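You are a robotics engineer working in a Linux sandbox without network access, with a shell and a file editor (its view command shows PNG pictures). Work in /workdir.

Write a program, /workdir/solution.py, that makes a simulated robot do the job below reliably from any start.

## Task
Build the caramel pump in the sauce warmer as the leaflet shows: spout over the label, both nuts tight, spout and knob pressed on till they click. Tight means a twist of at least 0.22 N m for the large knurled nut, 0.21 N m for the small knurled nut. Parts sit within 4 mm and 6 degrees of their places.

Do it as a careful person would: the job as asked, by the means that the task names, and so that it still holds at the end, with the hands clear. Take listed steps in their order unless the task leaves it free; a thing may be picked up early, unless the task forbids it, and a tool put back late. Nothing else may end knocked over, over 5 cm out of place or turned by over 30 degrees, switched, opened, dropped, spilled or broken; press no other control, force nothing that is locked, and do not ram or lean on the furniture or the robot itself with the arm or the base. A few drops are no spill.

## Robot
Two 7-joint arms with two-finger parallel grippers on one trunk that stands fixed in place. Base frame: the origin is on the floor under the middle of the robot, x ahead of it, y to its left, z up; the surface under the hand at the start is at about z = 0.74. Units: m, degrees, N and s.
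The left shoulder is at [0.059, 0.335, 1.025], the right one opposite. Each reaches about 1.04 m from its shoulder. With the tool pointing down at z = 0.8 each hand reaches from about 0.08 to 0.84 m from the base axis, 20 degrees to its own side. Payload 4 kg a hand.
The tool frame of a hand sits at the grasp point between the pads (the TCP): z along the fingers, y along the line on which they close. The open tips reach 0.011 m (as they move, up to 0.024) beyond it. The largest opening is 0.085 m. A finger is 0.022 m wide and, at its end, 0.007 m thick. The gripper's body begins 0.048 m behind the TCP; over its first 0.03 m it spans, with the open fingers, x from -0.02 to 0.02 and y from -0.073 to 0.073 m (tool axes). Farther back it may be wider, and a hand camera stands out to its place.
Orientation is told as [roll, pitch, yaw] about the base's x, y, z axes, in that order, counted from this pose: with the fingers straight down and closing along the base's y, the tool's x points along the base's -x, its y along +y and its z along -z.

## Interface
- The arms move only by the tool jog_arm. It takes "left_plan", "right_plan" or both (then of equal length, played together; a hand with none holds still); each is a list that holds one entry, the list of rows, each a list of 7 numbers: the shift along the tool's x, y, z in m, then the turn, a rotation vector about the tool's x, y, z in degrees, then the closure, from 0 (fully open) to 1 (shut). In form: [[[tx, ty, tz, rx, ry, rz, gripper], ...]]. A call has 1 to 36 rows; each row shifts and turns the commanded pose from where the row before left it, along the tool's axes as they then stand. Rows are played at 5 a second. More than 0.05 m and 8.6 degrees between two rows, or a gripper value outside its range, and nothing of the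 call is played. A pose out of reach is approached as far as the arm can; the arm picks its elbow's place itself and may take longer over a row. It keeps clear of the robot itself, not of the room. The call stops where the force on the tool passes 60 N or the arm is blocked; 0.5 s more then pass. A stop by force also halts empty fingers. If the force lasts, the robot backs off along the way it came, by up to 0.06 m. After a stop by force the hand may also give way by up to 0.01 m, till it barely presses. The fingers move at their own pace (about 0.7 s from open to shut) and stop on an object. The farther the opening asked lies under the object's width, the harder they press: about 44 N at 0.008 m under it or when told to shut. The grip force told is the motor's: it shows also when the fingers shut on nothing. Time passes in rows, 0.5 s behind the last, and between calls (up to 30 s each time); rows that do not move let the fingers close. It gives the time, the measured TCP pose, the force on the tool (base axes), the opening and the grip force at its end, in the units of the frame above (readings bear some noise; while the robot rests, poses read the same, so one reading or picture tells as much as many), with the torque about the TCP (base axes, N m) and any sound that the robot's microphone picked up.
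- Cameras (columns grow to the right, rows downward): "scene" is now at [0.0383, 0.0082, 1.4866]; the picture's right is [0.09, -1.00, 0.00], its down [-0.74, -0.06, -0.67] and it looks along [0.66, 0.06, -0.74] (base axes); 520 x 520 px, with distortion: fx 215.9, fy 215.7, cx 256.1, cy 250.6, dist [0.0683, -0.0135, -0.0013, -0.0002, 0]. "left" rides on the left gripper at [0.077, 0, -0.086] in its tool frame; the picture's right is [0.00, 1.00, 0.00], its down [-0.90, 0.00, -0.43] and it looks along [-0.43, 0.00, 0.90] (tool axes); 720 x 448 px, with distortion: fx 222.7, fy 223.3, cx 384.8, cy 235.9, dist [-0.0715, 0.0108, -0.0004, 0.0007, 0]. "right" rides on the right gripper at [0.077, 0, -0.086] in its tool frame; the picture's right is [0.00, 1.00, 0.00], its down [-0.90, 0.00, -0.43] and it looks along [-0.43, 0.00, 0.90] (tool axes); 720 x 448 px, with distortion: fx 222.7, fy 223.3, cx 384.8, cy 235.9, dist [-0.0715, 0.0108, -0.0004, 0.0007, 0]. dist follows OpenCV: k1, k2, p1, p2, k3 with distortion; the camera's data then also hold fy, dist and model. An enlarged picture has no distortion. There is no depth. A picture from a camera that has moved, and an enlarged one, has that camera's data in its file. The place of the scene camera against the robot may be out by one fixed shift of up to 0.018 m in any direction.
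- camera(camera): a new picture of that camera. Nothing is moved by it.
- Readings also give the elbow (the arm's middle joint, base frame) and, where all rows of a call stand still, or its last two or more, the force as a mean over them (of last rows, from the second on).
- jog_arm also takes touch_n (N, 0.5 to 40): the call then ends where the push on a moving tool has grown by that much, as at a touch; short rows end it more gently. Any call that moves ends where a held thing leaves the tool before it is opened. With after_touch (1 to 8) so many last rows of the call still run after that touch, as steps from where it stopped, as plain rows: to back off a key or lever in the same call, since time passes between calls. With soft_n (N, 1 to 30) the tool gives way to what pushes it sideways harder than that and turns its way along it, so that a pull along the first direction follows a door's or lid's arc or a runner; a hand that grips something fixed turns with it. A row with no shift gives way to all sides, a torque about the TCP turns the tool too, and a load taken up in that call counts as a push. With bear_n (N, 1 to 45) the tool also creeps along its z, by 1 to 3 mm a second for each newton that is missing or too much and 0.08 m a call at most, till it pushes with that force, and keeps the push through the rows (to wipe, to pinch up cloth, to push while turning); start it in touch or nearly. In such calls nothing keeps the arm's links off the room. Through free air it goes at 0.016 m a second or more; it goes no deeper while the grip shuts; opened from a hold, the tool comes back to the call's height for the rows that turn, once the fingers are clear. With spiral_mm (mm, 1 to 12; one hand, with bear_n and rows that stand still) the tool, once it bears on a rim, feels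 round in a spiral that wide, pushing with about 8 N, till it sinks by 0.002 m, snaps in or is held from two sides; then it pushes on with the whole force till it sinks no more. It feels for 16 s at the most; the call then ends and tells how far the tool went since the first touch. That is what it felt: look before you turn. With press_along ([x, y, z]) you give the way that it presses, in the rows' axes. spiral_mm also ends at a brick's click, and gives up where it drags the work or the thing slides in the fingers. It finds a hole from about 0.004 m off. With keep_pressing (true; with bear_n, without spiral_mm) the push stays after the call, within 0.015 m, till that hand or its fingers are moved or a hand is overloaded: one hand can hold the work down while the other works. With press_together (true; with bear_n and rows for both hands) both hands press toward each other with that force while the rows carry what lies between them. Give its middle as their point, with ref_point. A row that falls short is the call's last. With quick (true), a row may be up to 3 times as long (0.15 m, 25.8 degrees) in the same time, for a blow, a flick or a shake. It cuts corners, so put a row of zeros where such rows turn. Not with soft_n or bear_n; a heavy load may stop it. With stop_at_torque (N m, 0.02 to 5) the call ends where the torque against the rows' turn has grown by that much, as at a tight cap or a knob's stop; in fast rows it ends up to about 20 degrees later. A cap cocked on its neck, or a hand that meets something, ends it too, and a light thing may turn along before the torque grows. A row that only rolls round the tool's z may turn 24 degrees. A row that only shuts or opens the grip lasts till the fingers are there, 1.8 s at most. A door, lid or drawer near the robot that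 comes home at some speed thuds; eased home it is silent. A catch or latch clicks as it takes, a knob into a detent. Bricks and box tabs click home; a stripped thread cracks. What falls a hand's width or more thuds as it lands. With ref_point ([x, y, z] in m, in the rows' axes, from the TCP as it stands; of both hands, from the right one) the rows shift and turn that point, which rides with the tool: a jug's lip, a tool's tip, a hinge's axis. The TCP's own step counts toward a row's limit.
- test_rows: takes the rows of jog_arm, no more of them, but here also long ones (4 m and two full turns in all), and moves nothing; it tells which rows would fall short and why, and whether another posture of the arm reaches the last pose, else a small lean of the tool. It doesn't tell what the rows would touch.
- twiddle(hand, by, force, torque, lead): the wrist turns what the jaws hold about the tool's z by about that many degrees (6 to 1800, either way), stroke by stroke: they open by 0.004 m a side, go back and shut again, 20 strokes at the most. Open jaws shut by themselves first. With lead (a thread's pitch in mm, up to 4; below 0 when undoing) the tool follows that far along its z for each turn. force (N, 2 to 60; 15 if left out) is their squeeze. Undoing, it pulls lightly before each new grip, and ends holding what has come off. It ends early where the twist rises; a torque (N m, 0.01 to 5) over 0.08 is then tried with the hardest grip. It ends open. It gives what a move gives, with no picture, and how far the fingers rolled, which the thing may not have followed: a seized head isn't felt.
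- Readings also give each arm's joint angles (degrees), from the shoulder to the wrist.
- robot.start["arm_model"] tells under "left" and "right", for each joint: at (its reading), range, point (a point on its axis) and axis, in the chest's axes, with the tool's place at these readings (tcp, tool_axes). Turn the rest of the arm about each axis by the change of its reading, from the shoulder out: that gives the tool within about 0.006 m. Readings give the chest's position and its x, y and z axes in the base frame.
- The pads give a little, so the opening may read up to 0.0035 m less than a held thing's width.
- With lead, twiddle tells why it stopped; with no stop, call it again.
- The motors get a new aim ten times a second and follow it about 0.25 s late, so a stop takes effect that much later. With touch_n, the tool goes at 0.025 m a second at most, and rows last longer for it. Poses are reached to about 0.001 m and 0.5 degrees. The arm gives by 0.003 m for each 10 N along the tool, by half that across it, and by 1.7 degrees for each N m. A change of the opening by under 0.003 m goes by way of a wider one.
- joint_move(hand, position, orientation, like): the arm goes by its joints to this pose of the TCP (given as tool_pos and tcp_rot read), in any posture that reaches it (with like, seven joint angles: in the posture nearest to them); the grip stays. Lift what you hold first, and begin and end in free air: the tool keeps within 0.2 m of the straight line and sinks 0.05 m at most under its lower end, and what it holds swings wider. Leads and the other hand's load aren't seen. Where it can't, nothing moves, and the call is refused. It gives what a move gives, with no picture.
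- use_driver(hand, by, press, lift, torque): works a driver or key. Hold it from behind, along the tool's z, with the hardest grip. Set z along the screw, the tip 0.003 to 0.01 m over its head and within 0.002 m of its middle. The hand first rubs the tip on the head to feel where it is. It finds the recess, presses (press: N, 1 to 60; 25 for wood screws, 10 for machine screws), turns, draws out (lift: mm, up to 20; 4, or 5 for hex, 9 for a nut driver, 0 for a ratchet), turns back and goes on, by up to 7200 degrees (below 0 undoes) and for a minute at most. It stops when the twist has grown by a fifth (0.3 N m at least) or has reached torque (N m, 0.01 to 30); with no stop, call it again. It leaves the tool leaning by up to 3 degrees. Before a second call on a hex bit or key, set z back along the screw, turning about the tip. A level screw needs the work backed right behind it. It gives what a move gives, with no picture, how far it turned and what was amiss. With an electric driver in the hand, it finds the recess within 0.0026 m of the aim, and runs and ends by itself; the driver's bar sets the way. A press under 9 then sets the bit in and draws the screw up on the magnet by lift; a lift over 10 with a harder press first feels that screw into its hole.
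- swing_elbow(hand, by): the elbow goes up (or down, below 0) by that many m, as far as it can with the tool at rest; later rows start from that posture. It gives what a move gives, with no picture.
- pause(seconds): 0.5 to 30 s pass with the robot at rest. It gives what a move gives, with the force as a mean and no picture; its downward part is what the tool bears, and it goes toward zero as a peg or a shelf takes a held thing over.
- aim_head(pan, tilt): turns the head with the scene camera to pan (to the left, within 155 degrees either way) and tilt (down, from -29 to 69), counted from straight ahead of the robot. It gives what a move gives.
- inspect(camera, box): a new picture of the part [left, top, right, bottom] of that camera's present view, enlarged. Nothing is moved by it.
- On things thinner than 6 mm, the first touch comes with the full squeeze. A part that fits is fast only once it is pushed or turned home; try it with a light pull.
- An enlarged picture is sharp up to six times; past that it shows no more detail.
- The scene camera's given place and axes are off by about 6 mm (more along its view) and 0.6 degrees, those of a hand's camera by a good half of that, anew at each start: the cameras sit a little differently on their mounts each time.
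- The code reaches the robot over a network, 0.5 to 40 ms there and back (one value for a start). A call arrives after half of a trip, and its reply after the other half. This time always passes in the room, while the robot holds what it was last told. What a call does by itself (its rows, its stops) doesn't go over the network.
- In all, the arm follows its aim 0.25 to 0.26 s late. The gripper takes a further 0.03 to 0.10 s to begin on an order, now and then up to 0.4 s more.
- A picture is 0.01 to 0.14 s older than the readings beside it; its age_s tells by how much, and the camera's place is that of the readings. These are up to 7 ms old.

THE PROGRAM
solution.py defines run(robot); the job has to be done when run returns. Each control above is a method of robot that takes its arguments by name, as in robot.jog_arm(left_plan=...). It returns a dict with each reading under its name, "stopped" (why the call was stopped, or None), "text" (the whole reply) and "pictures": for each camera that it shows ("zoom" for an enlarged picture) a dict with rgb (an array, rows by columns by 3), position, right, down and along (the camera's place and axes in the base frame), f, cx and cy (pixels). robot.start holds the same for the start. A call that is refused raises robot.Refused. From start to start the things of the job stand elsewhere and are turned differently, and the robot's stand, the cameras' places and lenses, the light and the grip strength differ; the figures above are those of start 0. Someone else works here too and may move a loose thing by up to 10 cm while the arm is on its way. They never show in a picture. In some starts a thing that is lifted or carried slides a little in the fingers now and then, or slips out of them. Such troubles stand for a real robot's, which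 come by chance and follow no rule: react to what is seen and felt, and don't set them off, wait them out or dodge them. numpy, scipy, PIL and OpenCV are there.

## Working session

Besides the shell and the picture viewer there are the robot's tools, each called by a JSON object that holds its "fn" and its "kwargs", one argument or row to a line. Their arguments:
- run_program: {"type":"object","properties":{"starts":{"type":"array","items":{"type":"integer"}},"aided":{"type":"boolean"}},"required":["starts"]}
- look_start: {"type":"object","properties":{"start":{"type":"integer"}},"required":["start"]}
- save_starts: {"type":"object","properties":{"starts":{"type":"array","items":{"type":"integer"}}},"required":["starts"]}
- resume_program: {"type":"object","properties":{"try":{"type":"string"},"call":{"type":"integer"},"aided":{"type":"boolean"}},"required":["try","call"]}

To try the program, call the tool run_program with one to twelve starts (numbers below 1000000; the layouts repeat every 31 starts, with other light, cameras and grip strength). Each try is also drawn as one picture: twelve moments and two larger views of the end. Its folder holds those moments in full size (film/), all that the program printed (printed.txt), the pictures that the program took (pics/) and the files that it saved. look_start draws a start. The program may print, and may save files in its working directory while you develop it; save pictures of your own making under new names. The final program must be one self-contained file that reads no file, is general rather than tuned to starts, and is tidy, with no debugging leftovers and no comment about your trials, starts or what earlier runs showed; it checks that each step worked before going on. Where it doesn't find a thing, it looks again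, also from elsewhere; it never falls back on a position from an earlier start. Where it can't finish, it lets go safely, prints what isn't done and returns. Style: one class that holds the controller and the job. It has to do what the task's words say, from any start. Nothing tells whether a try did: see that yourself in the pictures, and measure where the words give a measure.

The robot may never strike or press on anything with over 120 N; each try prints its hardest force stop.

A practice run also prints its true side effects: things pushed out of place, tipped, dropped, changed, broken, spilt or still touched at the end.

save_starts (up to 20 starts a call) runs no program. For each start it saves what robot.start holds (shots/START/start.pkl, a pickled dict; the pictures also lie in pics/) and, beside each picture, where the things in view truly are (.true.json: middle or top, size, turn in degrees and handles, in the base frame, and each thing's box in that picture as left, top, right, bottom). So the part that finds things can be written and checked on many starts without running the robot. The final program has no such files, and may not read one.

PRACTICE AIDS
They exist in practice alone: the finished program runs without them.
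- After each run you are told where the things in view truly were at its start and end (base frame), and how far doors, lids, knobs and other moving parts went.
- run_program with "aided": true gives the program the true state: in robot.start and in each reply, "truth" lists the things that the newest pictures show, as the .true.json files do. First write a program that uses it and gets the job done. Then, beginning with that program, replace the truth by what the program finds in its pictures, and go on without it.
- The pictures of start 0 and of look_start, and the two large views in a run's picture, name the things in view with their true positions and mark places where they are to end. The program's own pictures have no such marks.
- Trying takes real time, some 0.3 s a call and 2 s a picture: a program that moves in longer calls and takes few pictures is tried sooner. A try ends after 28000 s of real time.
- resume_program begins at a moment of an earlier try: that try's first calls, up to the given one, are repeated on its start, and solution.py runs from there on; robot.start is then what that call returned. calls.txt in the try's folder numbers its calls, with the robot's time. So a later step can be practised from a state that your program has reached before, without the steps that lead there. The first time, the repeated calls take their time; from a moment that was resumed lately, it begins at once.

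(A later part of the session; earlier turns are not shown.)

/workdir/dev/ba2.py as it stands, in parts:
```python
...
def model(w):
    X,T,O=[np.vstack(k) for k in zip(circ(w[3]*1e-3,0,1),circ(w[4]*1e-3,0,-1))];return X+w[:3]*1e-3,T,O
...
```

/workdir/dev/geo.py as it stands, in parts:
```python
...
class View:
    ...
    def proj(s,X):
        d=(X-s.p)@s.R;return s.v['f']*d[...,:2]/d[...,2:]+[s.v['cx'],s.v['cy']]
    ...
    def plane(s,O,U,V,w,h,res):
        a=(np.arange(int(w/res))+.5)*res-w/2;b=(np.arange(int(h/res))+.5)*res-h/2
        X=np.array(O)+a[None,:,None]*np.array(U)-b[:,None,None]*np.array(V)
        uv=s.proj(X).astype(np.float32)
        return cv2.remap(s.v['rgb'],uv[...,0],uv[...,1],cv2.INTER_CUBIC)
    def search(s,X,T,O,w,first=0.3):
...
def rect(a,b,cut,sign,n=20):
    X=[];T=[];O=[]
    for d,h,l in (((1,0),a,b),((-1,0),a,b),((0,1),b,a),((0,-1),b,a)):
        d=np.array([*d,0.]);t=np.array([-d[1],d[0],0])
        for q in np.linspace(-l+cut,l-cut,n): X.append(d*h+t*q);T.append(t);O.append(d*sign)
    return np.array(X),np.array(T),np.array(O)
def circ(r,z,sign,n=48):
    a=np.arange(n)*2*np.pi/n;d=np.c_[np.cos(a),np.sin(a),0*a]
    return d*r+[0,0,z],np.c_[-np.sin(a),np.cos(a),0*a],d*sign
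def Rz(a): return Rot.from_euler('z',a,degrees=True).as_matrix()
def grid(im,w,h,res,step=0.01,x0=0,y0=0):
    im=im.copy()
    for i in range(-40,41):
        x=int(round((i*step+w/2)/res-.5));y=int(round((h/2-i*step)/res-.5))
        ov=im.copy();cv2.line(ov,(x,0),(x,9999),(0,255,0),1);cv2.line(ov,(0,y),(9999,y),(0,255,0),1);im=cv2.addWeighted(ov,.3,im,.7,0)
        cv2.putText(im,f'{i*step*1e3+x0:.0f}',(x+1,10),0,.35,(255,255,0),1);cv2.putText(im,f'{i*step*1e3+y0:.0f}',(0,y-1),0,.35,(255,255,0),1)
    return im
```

View /workdir/v/a.png

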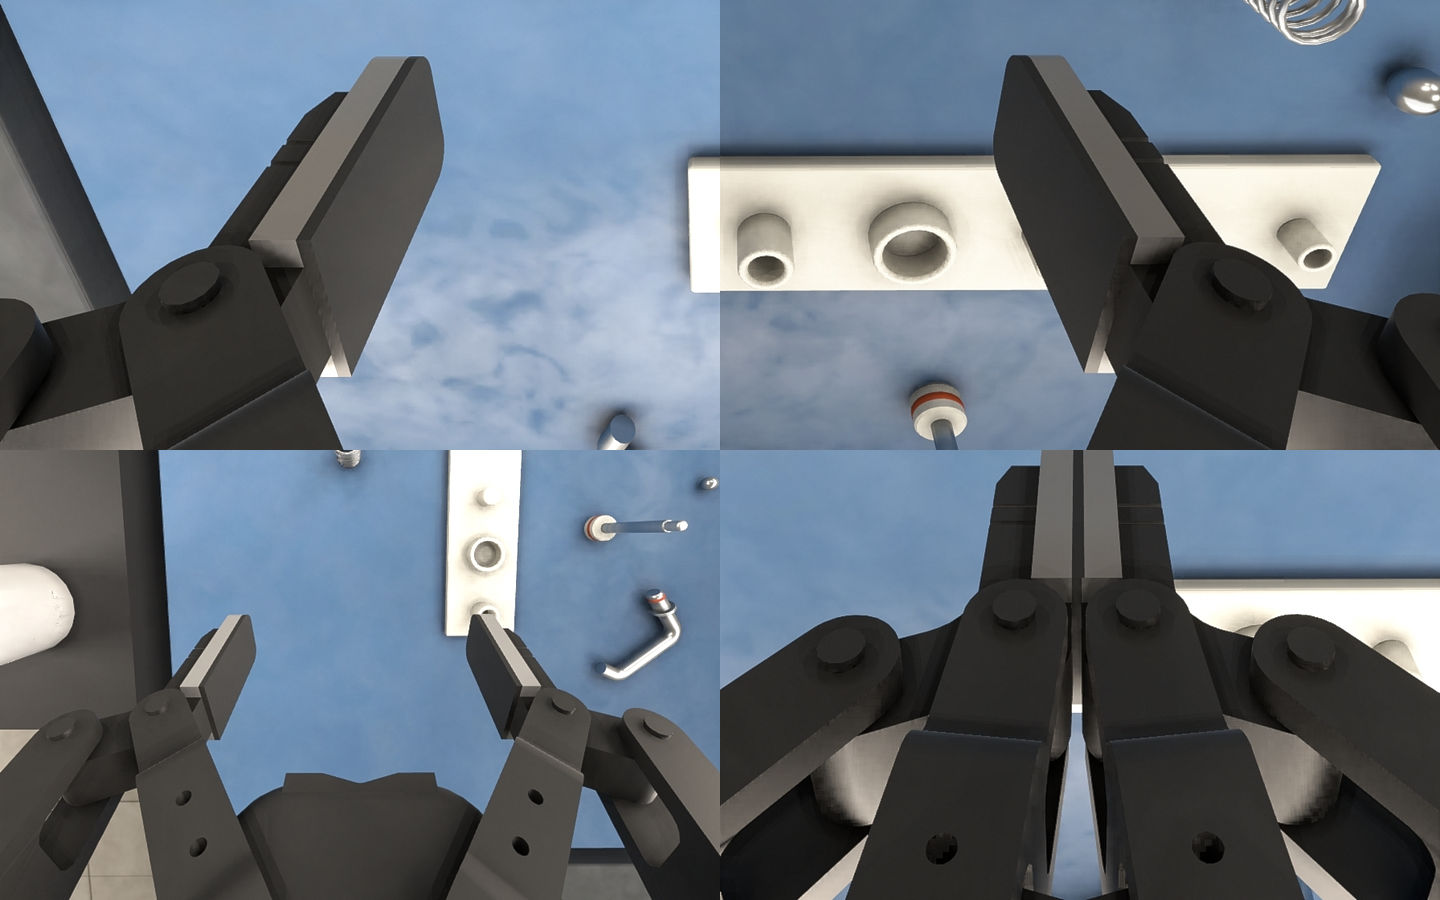

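```bash
cd /workdir
cat > dev/lib2.py <<'E'
import numpy as np, cv2, pickle, time, sys
from scipy.spatial.transform import Rotation as Rot
np.set_printoptions(suppress=True,linewidth=160,precision=4)
R0=np.diag([-1.,1.,-1.])
def rpy(r,p,y): return Rot.from_euler('xyz',[r,p,y],degrees=True).as_matrix()@R0
def rot(v): return Rot.from_rotvec(np.radians(v)).as_matrix()
def rvec(R): return np.degrees(Rot.from_matrix(R).as_rotvec())
def ext(w): return 0.011-0.0435+np.sqrt(0.0571**2-(w/2-0.0055)**2)
def project(pic,P):
    d=np.atleast_2d(P)-np.array(pic['position'])
    x=d@np.array(pic['right']);y=d@np.array(pic['down']);z=d@np.array(pic['along'])
    x=x/z;y=y/z
    if pic.get('dist') is not None:
        k1,k2,p1,p2,k3=pic['dist'];r2=x*x+y*y;f=1+k1*r2+k2*r2*r2+k3*r2**3
        x,y=x*f+2*p1*x*y+p2*(r2+2*x*x),y*f+p1*(r2+2*y*y)+2*p2*x*y
    return np.stack([pic['f']*x+pic['cx'],pic.get('fy',pic['f'])*y+pic['cy']],-1)
class Ctl:
    def __init__(s,robot):
        s.r=robot; s.last=robot.start
        if 'left_tool_pos' not in s.last: s.do('pause',seconds=0.5)
        s.g={h:(0. if s.last[h+'_finger_force']<3 else 1.) for h in('left','right')}
        for h in s.g:
            if s.g[h]==0: s.g[h]=float(np.clip(1-s.last[h+'_opening']/0.085,0,1))
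        s.aim={h:s.pose(h) for h in s.g}
        s.base={}
    def pose(s,h):
        return np.array(s.last[h+'_tool_pos']), rpy(*s.last[h+'_tcp_rot'])
    def do(s,name,**k):
        out=getattr(s.r,name)(**k)
        if 'left_tool_pos' in out: s.last=out
        if out.get('stopped'): print('  ',name,'STOPPED',out['stopped'])
        std=('stopped','text','time_s','truth','pictures','taken','chest position','chest axes','head pan, tilt')
        ex={a:b for a,b in out.items() if a not in std and not a.startswith(('left_','right_')) and 'allow a turn' not in a and 'times' not in a}
        if ex: print('  ',name,ex)
        return out
    def show(s,h,tag=''):
        o=s.last;print(tag,o['time_s'],o[h+'_tool_pos'],o[h+'_tcp_rot'],'F',o.get(h+'_mean force',o[h+'_wrist_force']),'T',o[h+'_wrist_torque'],'w',o[h+'_opening'],o[h+'_finger_force'])
    def move(s,h,p=None,R=None,g=None,step=0.04,ang=8,tail=0,**k):
        p0,Ra=s.aim[h]
        if R is None: R=Ra
        p=p0 if p is None else np.array(p,float)
        if g is not None: s.g[h]=g
        rv=rvec(Ra.T@R)
        n=int(max(1,np.ceil(np.linalg.norm(p-p0)/step),np.ceil(np.linalg.norm(rv)/ang)))
        rows=[];Q=Ra
        for i in range(n):
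            rows.append([*map(float,Q.T@(p-p0)/n),*map(float,rv/n),float(s.g[h])]);Q=Q@rot(rv/n)
        rows+=[[0,0,0,0,0,0,float(s.g[h])]]*tail
        for i in range(0,len(rows),36):
            out=s.do('jog_arm',**{h+'_plan':[rows[i:i+36]]},**k)
            if out['stopped']: break
        q,Q=s.pose(h)
        s.aim[h]=(p,R)
        if out['stopped'] or 'bear_n' in k or np.linalg.norm(q-p)>0.004 or np.linalg.norm(rvec(Q.T@R))>1.5:
            if not out['stopped'] and 'bear_n' not in k: print('   short',h,(q-p)*1e3,rvec(Q@R.T))
            s.aim[h]=(q,Q)
        return out
    def fine(s,h,p,R=None,tol=0.0005,n=4):
        p=np.array(p,float)
        if R is None: R=s.aim[h][1]
        s.move(h,p,R,tail=1)
        for i in range(n):
            q,Q=s.pose(h)
            if np.linalg.norm((p-q)[:2])<tol and np.linalg.norm(rvec(R@Q.T))<0.4: break
            s.move(h,s.aim[h][0]+(p-q)*.8,rot(rvec(R@Q.T)*.8)@s.aim[h][1],tail=1)
    def rel(s,h,d,**k): return s.move(h,s.aim[h][0]+d,**k)
    def grip(s,h,w):
        return s.move(h,g=float(np.clip(1-w/0.085,0,1)))
    def shot(c,h,P,size,name):
        if h not in c.base: c.base[h]=c.do('camera',camera=h)['pictures'][h]
        p,R=c.pose(h);a=np.radians(25.5)
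        pic=dict(c.base[h],position=p+R@[0.077,0,-0.086],right=R@[0,1,0],down=R@[-np.cos(a),0,-np.sin(a)],along=R@[-np.sin(a),0,np.cos(a)])
        uv=project(pic,P)[0]
        d=(np.array(P)-pic['position'])@pic['along']
        w=min(358,max(60,size*pic['f']/d*0.5));hh=w*0.625
        u=np.clip(uv[0],w+1,719-w);v=np.clip(uv[1],hh,448-hh)
        o=c.do('inspect',camera=h,box=[int(u-w),int(max(0,v-hh)),int(u+w),int(min(448,v+hh))])
        z=o['pictures']['zoom'];z['hand']=h;z['tool']={k:c.pose(k) for k in c.g};z['truth']=o.get('truth')
        pickle.dump(z,open(name+'.pkl','wb'));cv2.imwrite(name+'.png',z['rgb'][:,:,::-1])
        return z
    def look(c,h,P,R,dist,lead=0.0):
        a=np.radians(25.5-lead)
        cam=np.array(P)-R@np.array([-np.sin(a),0,np.cos(a)])*dist
        c.move(h,cam-R@np.array([0.077,0,-0.086]),R,tail=2)
E
cat dev/lib2.py > solution.py; cat >> solution.py <<'E'
def run(robot):
    sys.stdout=open('log.txt','w',buffering=1)
    c=Ctl(robot)
    T={}
    for t in robot.start['truth']:
        T[t['name']+('2' if t['name'] in T else '')]=np.array(t['centre'])
    # body from the side
    B=T['pump body']
    c.move('left',[0.3,0.3,1.0],rpy(0,0,60))
    c.look('left',B,rpy(0,-55,63-90+40),0.22,-8);c.shot('left',B,0.22,'body_a')
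    c.move('left',[0.35,0.45,1.0],rpy(0,0,60))
    for i,yaw in enumerate((30,120,210)):
        c.look('left',B+[0,0,0.055],rpy(0,0,yaw),0.2,5);c.shot('left',B+[0,0,0.05],0.16,f'body_t{i}')
    c.move('left',[0.45,0.35,1.0],rpy(0,0,120))
    S=np.array([0.5,-0.1,1.0])
    c.look('left',S,rot([-64.5,0,0])@rpy(0,0,90),0.25,0)
    c.move('left',[0.5,0.2,1.1],rot([-55,0,0])@rpy(0,0,90))
    c.move('left',[0.5,0.1,1.0],rot([-85,0,0])@rpy(0,0,90),tail=2)
    h='right'
    def present(n,P,R,w,z,size):
        c.move(h,[P[0],P[1],0.95],R);c.grip(h,w+0.015)
        p=np.array([P[0],P[1],z])-R[:,2]*(ext(w)-0.008)
        c.fine(h,p+[0,0,0.02]);c.move(h,p,step=0.01);c.show(h,n)
        c.grip(h,0);c.show(h,'closed');c.rel(h,[0,0,0.15]);c.shot(h,c.pose(h)[0]+R[:,2]*0.02,0.1,n+'_own')
        for k,(r,zz) in enumerate(((rpy(0,0,-90),0),(rot([60,0,0])@rpy(0,0,-90),0),(rot([90,0,0])@rpy(0,0,-90),0.0))):
            cam=c.pose('left')[0]+c.pose('left')[1]@[0.077,0,-0.086]
            q=np.array([cam[0],cam[1]-0.2,cam[2]])
            c.move(h,q-r[:,2]*0.03,r,tail=2);c.shot('left',q,size,f'{n}_{k}')
        c.show(h,'shown')
        c.move(h,p+[0,0,0.15],R);c.move(h,p+[0,0,0.001],step=0.02);c.grip(h,w+0.015);c.rel(h,[0,0,0.15])
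    c.move(h,[0.5,-0.3,1.0],rpy(0,0,-90))
    present('plunger',T['pump plunger'],rpy(0,0,-90),0.01,0.81,0.17)
    present('spring',T['pump spring'],rpy(0,0,-90),0.024,0.785,0.1)
    present('snut',T['small knurled nut'],rpy(0,0,-90),0.03,0.753,0.06)
    present('collar',T['portion collar2'],rpy(0,0,-90),0.024,0.751,0.06)
    c.move(h,[0.6,-0.2,1.0],rpy(0,0,-170))
    present('knob',T['brown pump knob'],rot([0,-20,0])@rpy(0,0,-175),0.038,0.757,0.06)
    present('lnut',T['large knurled nut'],rot([0,-22,0])@rpy(0,0,-175),0.043,0.754,0.06)
    for i,yaw in enumerate((-60,-180)):
        c.move(h,[0.6,-0.3,0.95],rpy(0,0,yaw+0.1),g=0)
        c.look(h,T['pump spout'],rpy(0,0,yaw+0.1),0.22,20);c.shot(h,T['pump spout'],0.17,f'spout{i}')
E
```

```text
(no output)
```

{"fn": "run_program", "kwargs": {
  "starts": [0],
  "aided": true
}}

```text
start 0: the program ran to its end; ended at 200 s after 143 calls; force stops 0; side effects: none; picture: runs/009_start0/film.png
truly, at the start (base frame, m): sauce well middle [0.406, 0.068, 0.787], turned -169.0 degrees; pump body middle [0.546, 0.436, 0.796], turned -117.0 degrees; large valve ball middle [0.453, -0.092, 0.749], turned 60.0 degrees; small valve ball middle [0.747, -0.206, 0.746], turned -148.0 degrees; pump spring middle [0.391, -0.178, 0.767], turned -170.0 degrees; pump plunger middle [0.642, -0.25, 0.784], turned 129.0 degrees; pump cover middle [0.564, 0.218, 0.745], turned -97.0 degrees; portion collar middle [0.739, -0.046, 0.746], turned -73.0 degrees; portion collar middle [0.591, -0.137, 0.746], turned -7.0 degrees; large knurled nut middle [0.859, -0.206, 0.749], turned -64.0 degrees; small knurled nut middle [0.661, -0.106, 0.749], turned -123.0 degrees; pump spout middle [0.683, -0.363, 0.749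], turned 128.0 degrees; brown pump knob middle [0.818, -0.102, 0.752], turned 34.0 degrees; drying board middle [0.525, -0.225, 0.753], turned -90.0 degrees
truly, at the end (base frame, m): sauce well middle [0.406, 0.068, 0.787], turned -169.0 degrees; pump body middle [0.546, 0.436, 0.796], turned -117.0 degrees; large valve ball middle [0.453, -0.092, 0.749], turned 60.0 degrees; small valve ball middle [0.747, -0.206, 0.746], turned -148.0 degrees; pump spring middle [0.388, -0.181, 0.767], turned -168.0 degrees; pump plunger middle [0.639, -0.249, 0.784], turned 128.0 degrees; pump cover middle [0.564, 0.218, 0.745], turned -97.0 degrees; portion collar middle [0.739, -0.046, 0.746], turned -73.0 degrees; portion collar middle [0.594, -0.138, 0.746], turned -9.0 degrees; large knurled nut middle [0.856, -0.209, 0.749], turned -67.0 degrees; small knurled nut middle [0.721, -0.17, 0.749], turned -129.0 degrees; pump spout middle [0.683, -0.363, 0.749], turned 128.0 degrees; brown pump knob middle [0.819, -0.1, 0.752], turned 35.0 degrees; drying board middle [0.525, -0.225, 0.753], turned -90.0 degrees; leaflet middle [0.791, 0.328, 0.873], turned -100.0 degrees
```

```bash
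cd /workdir; cut -c1-150 runs/009_start0/log.txt; cat > dev/side.py <<'E'
import sys;sys.path.insert(0,'dev')
from geo import *
x=np.load('dev/mount0.npy');run='runs/009_start0/'
def load(n):
    v=pickle.load(open(run+n+'.pkl','rb'));return View(v,x[:6] if v['hand']=='left' else x[6:])
ims=[]
v=load('body_a');u=np.array([np.cos(np.radians(63)),np.sin(np.radians(63)),0])
a=grid(v.plane([0.546,0.436,0.80],u,[0,0,1],.14,.14,.0002),.14,.14,.0002,0.01,y0=60)
v=load('plunger_0');p,R=v.v['tool']['right']
b=grid(v.plane(p+[0,0,-0.04],[-1,0,0],[0,0,1],.06,.14,.0002),.06,.14,.0002,0.01,y0=-40)
v=load('spout1')
c=grid(v.plane([0.683,-0.363,0.748],[1,0,0],[0,1,0],.14,.14,.0002),.14,.14,.0002,0.01)
top=np.hstack([a,b,c])
row=[cv2.resize(cv2.imread(run+n+'.png')[::-1,::-1,::-1][:,135:585],(283,283)) for n in ('plunger_1','spring_0','knob_1','knob_2','lnut_1','lnut_2')]
row=np.hstack(row);row=cv2.copyMakeBorder(row,0,0,0,top.shape[1]-row.shape[1],0)
cv2.imwrite('v/a.png',np.vstack([top,row])[:,:,::-1])
E
python3 dev/side.py
```

```text
   jog_arm {'left hand out of reach, approached as far as the arm can': 'row 5 (row 5: joint 4 at its end (1 is at the shoulder); short by 0.01 m and 
   short left [-69.387  -54.3099  89.4939] [-16.241   21.9274  20.6247]
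plunger 34.7 [0.6411, -0.2511, 0.8262] [0.2, 0.1, -90.0] F [0.7, -0.9, -0.1] T [0.03, 0.0, 0.0] w 0.0253 0.1
closed 35.8 [0.6411, -0.2511, 0.8261] [0.2, 0.1, -90.0] F [0.21, -0.2, 0.25] T [-0.01, -0.06, 0.02] w 0.0099 43.8
shown 44.2 [0.5022, -0.0506, 1.0847] [-29.2, 90.0, -119.4] F [0.06, 0.11, -0.72] T [-0.05, 0.02, -0.01] w 0.0099 44.3
   short right [-2.3  0.3  4. ] [ 0.0002 -0.1     0.2   ]
   short right [-1.5    -0.9    -3.6288] [-0.0003  0.1     0.    ]
spring 60.8 [0.3925, -0.1776, 0.802] [-0.1, -0.1, -89.8] F [-0.3, -0.8, -0.1] T [0.01, -0.02, -0.02] w 0.0396 0.1
closed 61.9 [0.3925, -0.1776, 0.802] [0.0, -0.1, -89.8] F [0.26, 0.0, 0.42] T [-0.03, -0.02, -0.03] w 0.0239 44.2
   short right [3.8913 1.2777 0.8877] [ 0.1    -0.0003 -0.4   ]
shown 69.9 [0.5007, -0.0522, 1.0842] [-71.2, 89.7, -161.3] F [-0.41, 0.0, -0.45] T [0.01, -0.01, 0.0] w 0.0239 43.7
   short right [-2.7    -2.9     0.5712] [-0.1003  0.1998  0.1998]
snut 84.0 [0.6632, -0.1044, 0.7682] [-0.1, 0.0, -90.1] F [0.2, -0.3, 0.5] T [-0.01, -0.03, -0.01] w 0.0448 0.0
closed 85.1 [0.6633, -0.1045, 0.7685] [0.0, 0.0, -90.1] F [-0.16, -0.15, 0.18] T [-0.04, 0.03, -0.02] w 0.0 34.3
shown 93.2 [0.5029, -0.0501, 1.086] [148.5, 89.8, 58.3] F [-0.03, 0.09, -0.25] T [-0.01, -0.01, 0.0] w 0.0 33.8
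collar 111.6 [0.5936, -0.1352, 0.7671] [-0.1, 0.2, -90.2] F [-0.3, -0.8, -0.3] T [-0.01, 0.01, -0.03] w 0.0392 0.2
closed 112.8 [0.5935, -0.1352, 0.7672] [0.4, 0.3, -90.2] F [0.08, 0.11, -0.29] T [0.0, -0.02, 0.01] w 0.0235 43.8
shown 120.8 [0.5028, -0.0504, 1.0848] [111.4, 89.7, 21.3] F [-0.22, 0.0, -0.31] T [0.01, 0.02, -0.01] w 0.0235 44.1
   short right [7.7 0.  2.3] [ 0.0233 -0.0775  0.0867]
   short right [-4.7761  1.6    -0.8777] [-0.0094  0.0996 -0.    ]
knob 140.2 [0.8111, -0.1022, 0.772] [1.9, 20.2, -174.6] F [-0.4, 0.8, 0.8] T [0.01, 0.03, 0.0] w 0.0539 0.1
closed 141.3 [0.8111, -0.1022, 0.7721] [1.9, 20.2, -174.6] F [0.06, -0.06, 0.2] T [0.02, 0.03, 0.0] w 0.0376 43.8
shown 150.1 [0.5016, -0.0493, 1.0829] [102.0, 89.7, 11.9] F [-0.35, -0.23, -0.38] T [-0.01, 0.01, 0.01] w 0.0376 43.8
lnut 168.8 [0.8542, -0.2061, 0.7664] [2.2, 21.9, -174.7] F [0.5, -0.4, -0.5] T [0.03, -0.02, 0.01] w 0.0585 0.1
closed 170.5 [0.8541, -0.2062, 0.7663] [2.1, 21.9, -174.7] F [-0.19, 0.01, 0.08] T [0.01, -0.02, 0.0] w 0.0423 43.1
   short right [ 0.1174  1.7784 -3.6129] [ 0.0999 -0.1001 -0.1001]
shown 181.0 [0.5005, -0.052, 1.0871] [-80.3, 89.9, -170.2] F [-0.24, -0.15, -1.27] T [-0.01, 0.01, -0.01] w 0.0421 41.3
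   short right [-0.7384 -2.4     3.4297] [0.0972 0.1217 0.153 ]
```

View /workdir/v/a.png

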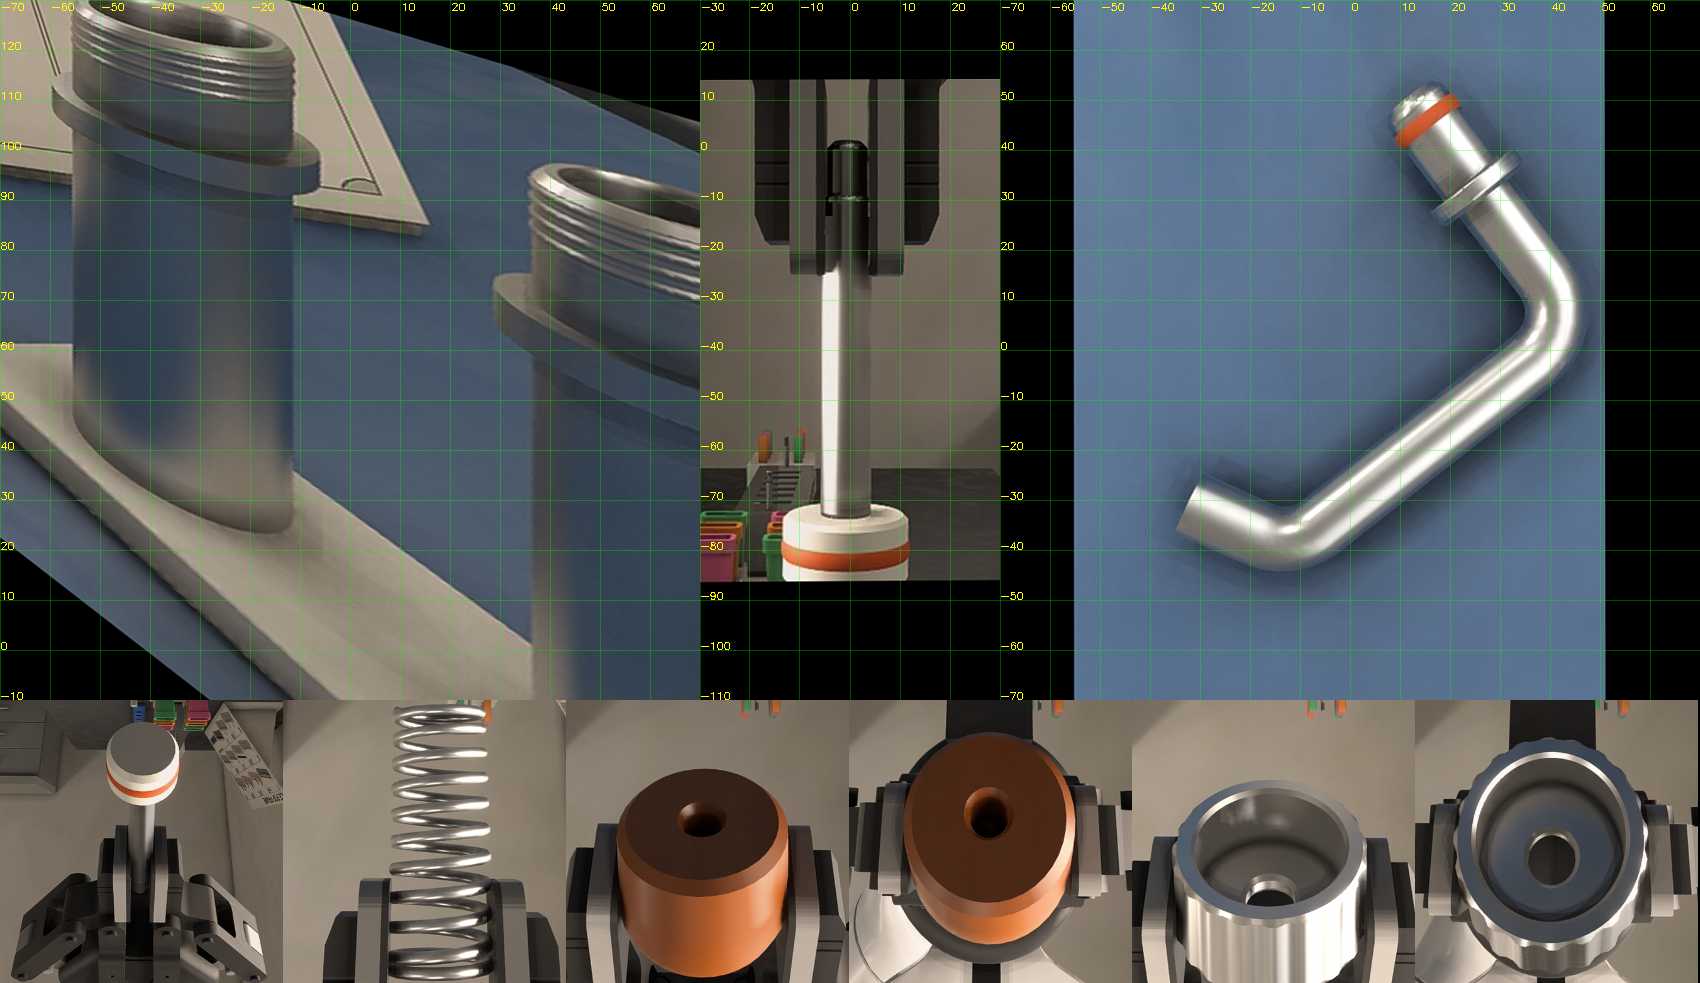

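```bash
cd /workdir; cat > dev/side2.py <<'E'
import sys;sys.path.insert(0,'dev')
from geo import *
np.set_printoptions(suppress=True,linewidth=150,precision=2)
x=np.load('dev/mount0.npy')
def load(n,h=None):
    v=pickle.load(open('runs/'+n+'.pkl','rb'));return View(v,x[:6] if (h or v['hand'])=='left' else x[6:])
def fit(V,model,w,name,ws=(10,6,3,3),first=.5):
    w=np.array(w,float)
    for ww in ws:
        obs=[v.search(*model(w*1e-3),ww,first) for v in V]
        def res(q):
            X=model(q*1e-3)[0]
            return np.concatenate([np.sum((v.proj(X)-u)*n,1)[ok] for v,(u,n,ok) in zip(V,obs)])
        r=least_squares(res,w,loss='cauchy',f_scale=.5);w=r.x
    print(name,w,round(np.median(abs(r.fun)),2));return w
def cat(l,R=np.eye(3),t=0):
    X,T,O=[np.vstack(k)@R.T for k in zip(*l)];return X+t,T,O
def sh(m,d): return m[0]+d,m[1],m[2]
if __name__=='__main__':
    V=[load(f'009_start0/body_t{i}') for i in range(3)]+[load('005_start0/pump_body0','left'),load('005_start0/pump_body1','left')]
    u=np.array([np.cos(np.radians(63)),np.sin(np.radians(63)),0]);c=np.array([.546,.436,0]);vv=np.cross([0,0,1],u)
    ims=[grid(V[i].plane(c+[0,0,z],u,vv,.14,.06,.0002),.14,.06,.0002) for i,z in ((0,.853),(1,.853),(2,.853),(1,.746))]
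    Vc=[load('005_start0/pump_cover%d'%i,'left') for i in (0,1)];u=Rz(83)[:,0]
    ims.append(grid(Vc[0].plane([.564,.218,.75],u,np.cross([0,0,1],u),.14,.06,.0002),.14,.06,.0002))
    Vw=[load('005_start0/sauce_well%d'%i,'left') for i in (0,1)];u=Rz(-79)[:,0];u=Rz(101)[:,0]
    ims.append(grid(Vw[0].plane([.406,.068,.834],u,np.cross([0,0,1],u),.14,.06,.0002),.14,.06,.0002))
    cv2.imwrite('v/a.png',np.vstack([np.hstack(ims[i:i+2]) for i in (0,2,4)])[:,:,::-1])
E
python3 dev/side2.py
```

```text
(no output)
```

View /workdir/v/a.png

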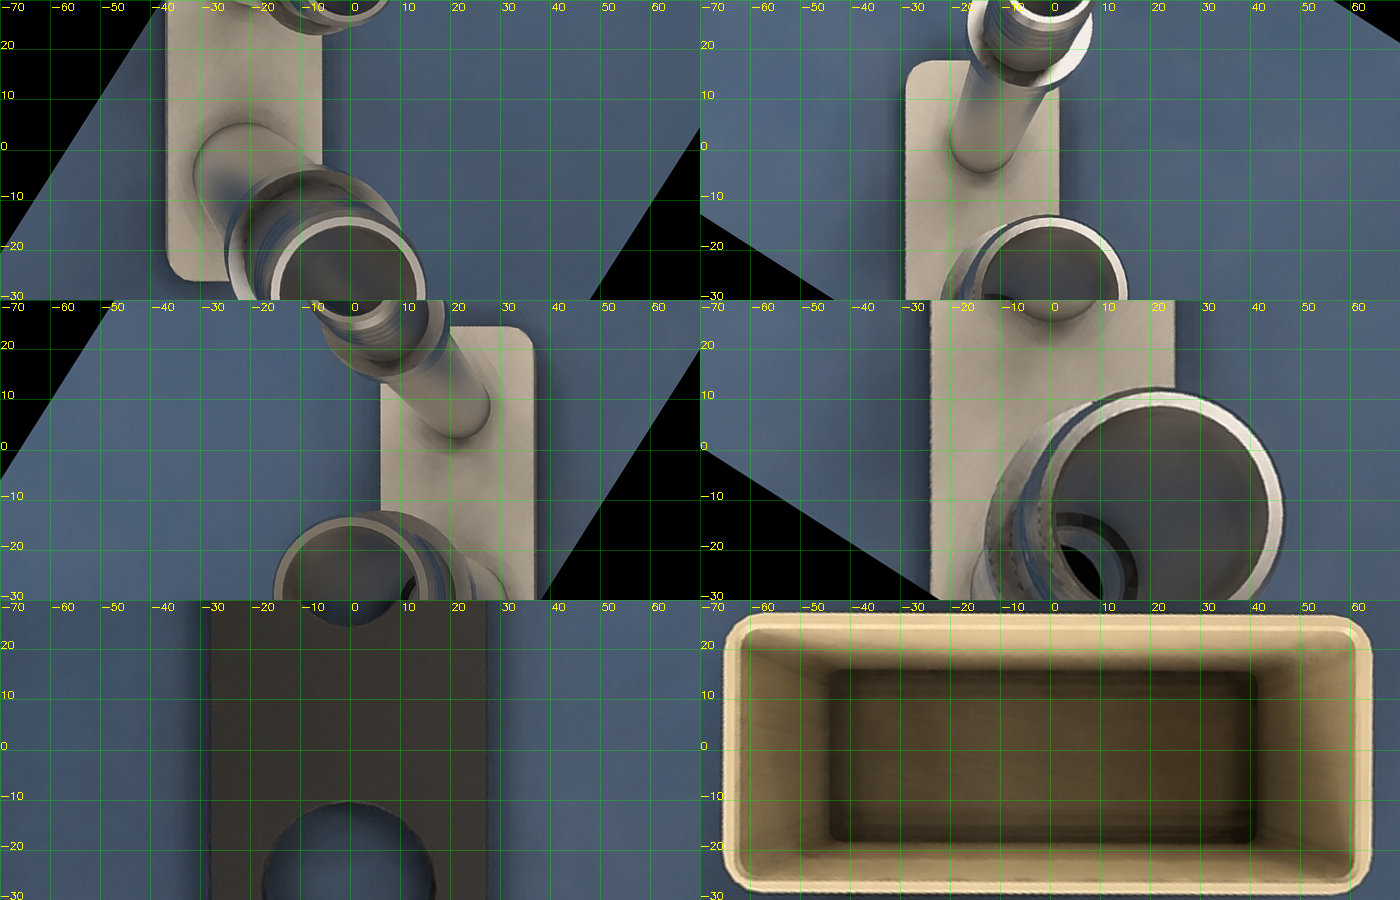

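```bash
cd /workdir; cat > dev/side3.py <<'E'
import sys;sys.path.insert(0,'dev')
from side2 import *
V=[load(f'009_start0/body_t{i}') for i in range(3)]+[load('005_start0/pump_body0','left'),load('005_start0/pump_body1','left')]
u=Rz(-27)[:,0];c=np.array([546,436,0.])
L=fit(V[:3],lambda w:cat([circ(w[3],0,-1),circ(w[4],0,1)],t=w[:3]),[*(c+28*u)[:2],853,13.5,15.2],'big rim',ws=(6,4,3))
S=fit(V[:3],lambda w:cat([circ(w[3],0,-1),circ(w[4],0,1)],t=w[:3]),[*(c-36*u)[:2],853,8.3,10],'small rim',ws=(6,4,3))
print(np.linalg.norm(L[:2]-S[:2]))
F=fit(V[:3],lambda w:cat([rect(w[4],w[5],.01,1)],Rz(w[3]*1e3),w[:3]),[546,436,748,-27,61,24],'foot')
print((L[:3]-F[:3])@Rz(F[3]),(S[:3]-F[:3])@Rz(F[3]))
fl=fit(V,lambda w:cat([circ(w[1],0,1)],t=np.r_[L[:2]*1e-3,w[0]]),[834,20],'flange L',first=.7)
fl=fit(V,lambda w:cat([circ(w[1],0,1)],t=np.r_[S[:2]*1e-3,w[0]]),[834,15],'flange S',first=.7)
Vc=[load('005_start0/pump_cover%d'%i,'left') for i in (0,1)]
w=fit(Vc,lambda w:cat([rect(.065,.028,.005,1),sh(circ(w[4],0,-1),[w[5],0,0]),sh(circ(w[6],0,-1),[w[7],0,0])],Rz(w[3]*1e3),w[:3]),[564,218,750,-7,17,28,12,-36],'cover',first=.3)
Vw=[load('005_start0/sauce_well%d'%i,'left') for i in (0,1)]
w=fit(Vw,lambda w:cat([rect(w[4],w[5],.008,1),rect(w[6],w[7],.008,-1)],Rz(w[3]*1e3),w[:3]),[406,68,834,101,65,28,63,26],'well',ws=(4,3,3),first=.3)
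for n,p,r1,r2 in (('small_knurled_nut',[661,-106,758],14,8),('large_knurled_nut',[859,-206,758],20.5,6),):
    W=[load('005_start0/%s%d'%(n,i),'right') for i in (0,1)]
    fit(W,lambda w:cat([circ(w[3],0,1),circ(w[4],0,-1)],t=w[:3]),[*p,r1,r2],n,first=.3)
W=[load('005_start0/brown_pump_knob%d'%i,'right') for i in (0,1)]
fit(W,lambda w:cat([circ(w[3],0,1)],t=w[:3]),[818,-102,764,16],'knob',first=.3)
W=[load('005_start0/pump_spring%d'%i,'right') for i in (0,1)]
fit(W,lambda w:cat([circ(w[3],0,1)],t=w[:3]),[391,-178,794,12],'spring',first=.5)
v=load('005_start0/drying_board1','right')
a=grid(v.plane([.525,-.225,.748],[0,-1,0],[1,0,0],.28,.1,.0003),.28,.1,.0003,.02)
v=load('009_start0/body_a');u=Rz(-27)[:,0]
b=grid(V[4].plane(np.r_[S[:2]*1e-3,.82],[0,-1,0],[0,0,1],.06,.1,.0003),.06,.1,.0003,0.01,y0=80)
v=load('009_start0/spring_0');p,R=v.v['tool']['right']
c=grid(v.plane(p+[0,0,-0.04],[-1,0,0],[0,0,1],.06,.1,.0003),.06,.1,.0003,0.01,y0=-40)
cv2.imwrite('v/a.png',np.hstack([a,b,c])[:,:,::-1])
E
python3 dev/side3.py
```

```text
big rim [571.79 422.92 852.52  13.75  15.47] 0.27
small rim [514.17 452.19 852.74   8.85   8.85] 0.45
64.62804481669163
foot [546.81 435.54 749.44 -27.1   60.99  24.03] 0.27
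[ 27.99   0.15 103.08] [-36.64  -0.05 103.3 ]
flange L [830.31  19.95] 0.64
flange S [830.61  14.44] 0.8
cover [563.99 217.67 749.61  -6.92  17.42  27.82  11.44 -36.2 ] 0.41
well [406.81  67.65 833.64 100.75  65.06  28.04  62.76  25.78] 0.11
small_knurled_nut [ 661.73 -106.31  757.89   14.48    8.16] 0.12
large_knurled_nut [ 859.85 -206.85  758.04   21.02    6.24] 0.29
knob [ 818.81 -102.53  762.34   16.96] 0.21
spring [ 391.06 -177.71  793.26   10.4 ] 0.6
```

View /workdir/v/a.png

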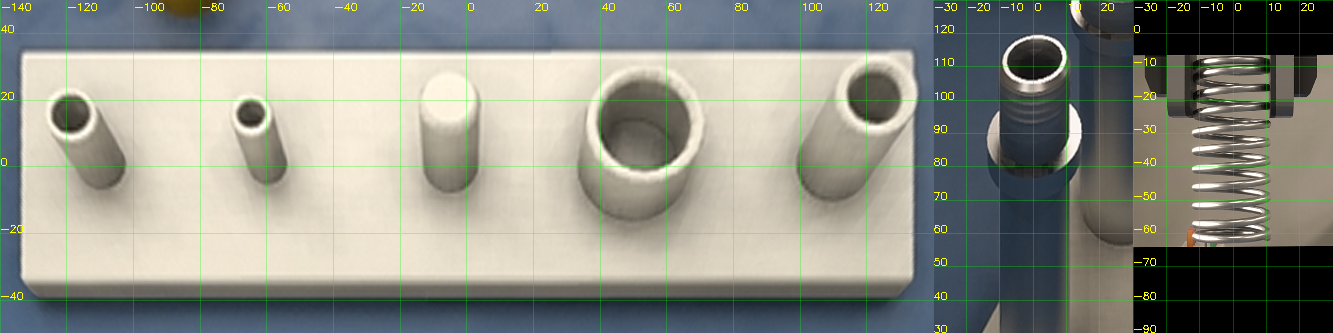

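```bash
cd /workdir
cat > dev/lib3.py <<'E'
def truth(c,h,name,near=None):
    o=c.do('camera',camera=h);l=[t for t in o['truth'] if t['name']==name]
    if not l:
        o=c.do('camera',camera='scene');l=[t for t in o['truth'] if t['name']==name]
    if near is not None: l.sort(key=lambda t:np.linalg.norm(np.array(t['centre'])-near))
    print('  truth',l[0] if l else None)
    return (np.array(l[0]['centre']),l[0]['yaw']) if l else (None,None)
def sync(c,h): c.aim[h]=c.pose(h)
def pick(c,h,name,P,Rf,w,z,off=lambda y:0,up=1.0):
    c.move(h,[P[0]-.03,P[1],0.97],Rf(None));sync(c,h)
    P,y=truth(c,h,name,P);R=Rf(y);P=P+off(y)
    p=np.array([P[0],P[1],z])-R[:,2]*(ext(w)-0.008)
    c.move(h,p+[0,0,0.1],R,g=max(0,1-(w+0.018)/0.085));sync(c,h)
    c.fine(h,p+[0,0,0.025],R);c.fine(h,p,R,tol=0.0006)
    c.grip(h,0);c.show(h,name+' closed');G=c.pose(h)
    c.move(h,[p[0],p[1],up]);sync(c,h)
    return P,y,G
def place(c,h,P,y,G,Q,turn,hover,**k):
    R=rot([0,0,turn])@G[1];p=np.array(Q)+rot([0,0,turn])@(G[0]-P)
    c.move(h,[p[0],p[1],max(c.pose(h)[0][2],p[2]+hover+0.01)],R);sync(c,h)
    c.fine(h,p+[0,0,hover],R,tol=0.0004,n=6)
    c.move(h,c.aim[h][0]-[0,0,hover+0.004],step=0.005,touch_n=6);c.show(h,'down')
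    print('   err',(c.pose(h)[0]-p)*1e3)
    return p,R
def leave(c,h,w):
    c.grip(h,w+0.014);c.rel(h,[0,0,0.1]);sync(c,h)
W=np.array([0.61,0.04,0]);BIG=W+[0.028,0,0];SM=W-[0.036,0,0]
Z=np.array([0,0,1.])
E
cat dev/lib2.py dev/lib3.py > solution.py; cat >> solution.py <<'E'
def run(robot):
    sys.stdout=open('log.txt','w',buffering=1)
    c=Ctl(robot)
    T={}
    for t in robot.start['truth']:
        T[t['name']+('2' if t['name'] in T else '')]=np.array(t['centre'])
    h='left'
    P,y,G=pick(c,h,'sauce well',T['sauce well'],lambda y:rpy(0,0,101 if y is None else y+270),0.056,0.82)
    c.shot(h,c.pose(h)[0]+[0,0,-0.04],0.3,'h_well')
    place(c,h,P,y,G,W+Z*0.799,180-(y+270),0.075);leave(c,h,0.056)
    c.move(h,[0.5,0.3,1.0],rpy(0,0,120));sync(c,h)
    P,y,G=pick(c,h,'pump body',T['pump body'],lambda y:rpy(0,0,153 if y is None else y+270),0.034,0.844,off=lambda y:rot([0,0,y+90])@[0.028,0,0],up=1.02)
    c.shot(h,c.pose(h)[0]+[0,0,-0.06],0.3,'h_body')
    c.move(h,[0.55,0.1,1.02]);sync(c,h)
    place(c,h,P,y,G,BIG+Z*0.811,-(y+90),0.098);leave(c,h,0.034)
    c.shot(h,W+Z*0.86,0.25,'s_body');truth(c,h,'pump body')
    c.move(h,[0.45,0.3,1.05]);sync(c,h)
    h='right';R=rpy(0,0,-90)
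    c.move(h,[0.5,-0.2,1.0],R);sync(c,h)
    for n,w,z,Q in (('large valve ball',0.018,0.7495,BIG+Z*0.879),('small valve ball',0.013,0.749,SM+Z*0.876)):
        P,y,G=pick(c,h,n,T[n],lambda y:R,w,z,up=0.93)
        c.shot(h,c.pose(h)[0]+[0,0,-0.015],0.06,'h_'+n[:5])
        place(c,h,P,y,G,Q,0,0.01);leave(c,h,w);truth(c,h,n)
        c.look(h,Q,R,0.2,25.5);c.shot(h,Q,0.06,'s_'+n[:5])
    P,y,G=pick(c,h,'pump spring',T['pump spring'],lambda y:R,0.024,0.788,up=0.97)
    c.shot(h,c.pose(h)[0]+[0,0,-0.03],0.1,'h_spring')
    place(c,h,P,y,G,BIG+Z*0.862,0,0.04);leave(c,h,0.024);truth(c,h,'pump spring')
    c.look(h,BIG+Z*0.86,R,0.2,22);c.shot(h,BIG+Z*0.86,0.06,'s_spring')
    P,y,G=pick(c,h,'pump plunger',T['pump plunger'],lambda y:R,0.01,0.81,up=1.0)
    c.shot(h,c.pose(h)[0]+[0,0,-0.04],0.13,'h_plunger')
    place(c,h,P,y,G,BIG+Z*0.875,0,0.045);leave(c,h,0.01);truth(c,h,'pump plunger')
    c.look(h,BIG+Z*0.88,R,0.2,0);c.shot(h,BIG+Z*0.88,0.15,'s_plunger')
    c.move(h,[0.5,-0.3,1.05]);sync(c,h)
    h='left'
    P,y,G=pick(c,h,'pump cover',T['pump cover'],lambda y:rpy(0,0,173 if y is None else y+270),0.056,0.7495,off=lambda y:rot([0,0,y+90])@[-0.012,0,0],up=0.98)
    c.shot(h,c.pose(h)[0]+[0,0,-0.015],0.25,'h_cover')
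    place(c,h,P,y,G,W+[-0.012,0,0.851],-(y+90),0.09);leave(c,h,0.056);truth(c,h,'pump cover')
    c.shot(h,W+Z*0.86,0.25,'s_cover')
    c.move(h,[0.45,0.35,1.05]);sync(c,h)
E
```

```text
(no output)
```

{"fn": "run_program", "kwargs": {
  "starts": [0],
  "aided": true
}}

```text
start 0: the program ran to its end; ended at 206 s after 193 calls; force stops 0; side effects: cp large ball on the floor; picture: runs/010_start0/film.png
truly, at the start (base frame, m): sauce well middle [0.406, 0.068, 0.787], turned -169.0 degrees; pump body middle [0.546, 0.436, 0.796], turned -117.0 degrees; large valve ball middle [0.453, -0.092, 0.749], turned 60.0 degrees; small valve ball middle [0.747, -0.206, 0.746], turned -148.0 degrees; pump spring middle [0.391, -0.178, 0.767], turned -170.0 degrees; pump plunger middle [0.642, -0.25, 0.784], turned 129.0 degrees; pump cover middle [0.564, 0.218, 0.745], turned -97.0 degrees; portion collar middle [0.739, -0.046, 0.746], turned -73.0 degrees; portion collar middle [0.591, -0.137, 0.746], turned -7.0 degrees; large knurled nut middle [0.859, -0.206, 0.749], turned -64.0 degrees; small knurled nut middle [0.661, -0.106, 0.749], turned -123.0 degrees; pump spout middle [0.683, -0.363, 0.749], turned 128.0 degrees; brown pump knob middle [0.818, -0.102, 0.752], turned 34.0 degrees; drying board middle [0.525, -0.225, 0.753], turned -90.0 degrees
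truly, at the end (base frame, m): sauce well middle [0.609, 0.041, 0.799], turned -90.0 degrees; pump body middle [0.598, 0.042, 0.857], turned -90.0 degrees; pump spring middle [0.62, 0.283, 0.752], turned -62.0 degrees; pump plunger middle [0.642, 0.018, 0.858], turned 123.0 degrees; pump cover middle [0.625, 0.035, 0.905], turned -90.0 degrees; portion collar middle [0.739, -0.046, 0.746], turned -73.0 degrees; portion collar middle [0.591, -0.137, 0.746], turned -7.0 degrees; large knurled nut middle [0.859, -0.206, 0.749], turned -64.0 degrees; small knurled nut middle [0.661, -0.106, 0.749], turned -123.0 degrees; pump spout middle [0.683, -0.363, 0.749], turned 128.0 degrees; brown pump knob middle [0.818, -0.102, 0.752], turned 34.0 degrees; drying board middle [0.525, -0.225, 0.753], turned -90.0 degrees; leaflet middle [0.792, 0.328, 0.873], turned -100.0 degrees
```

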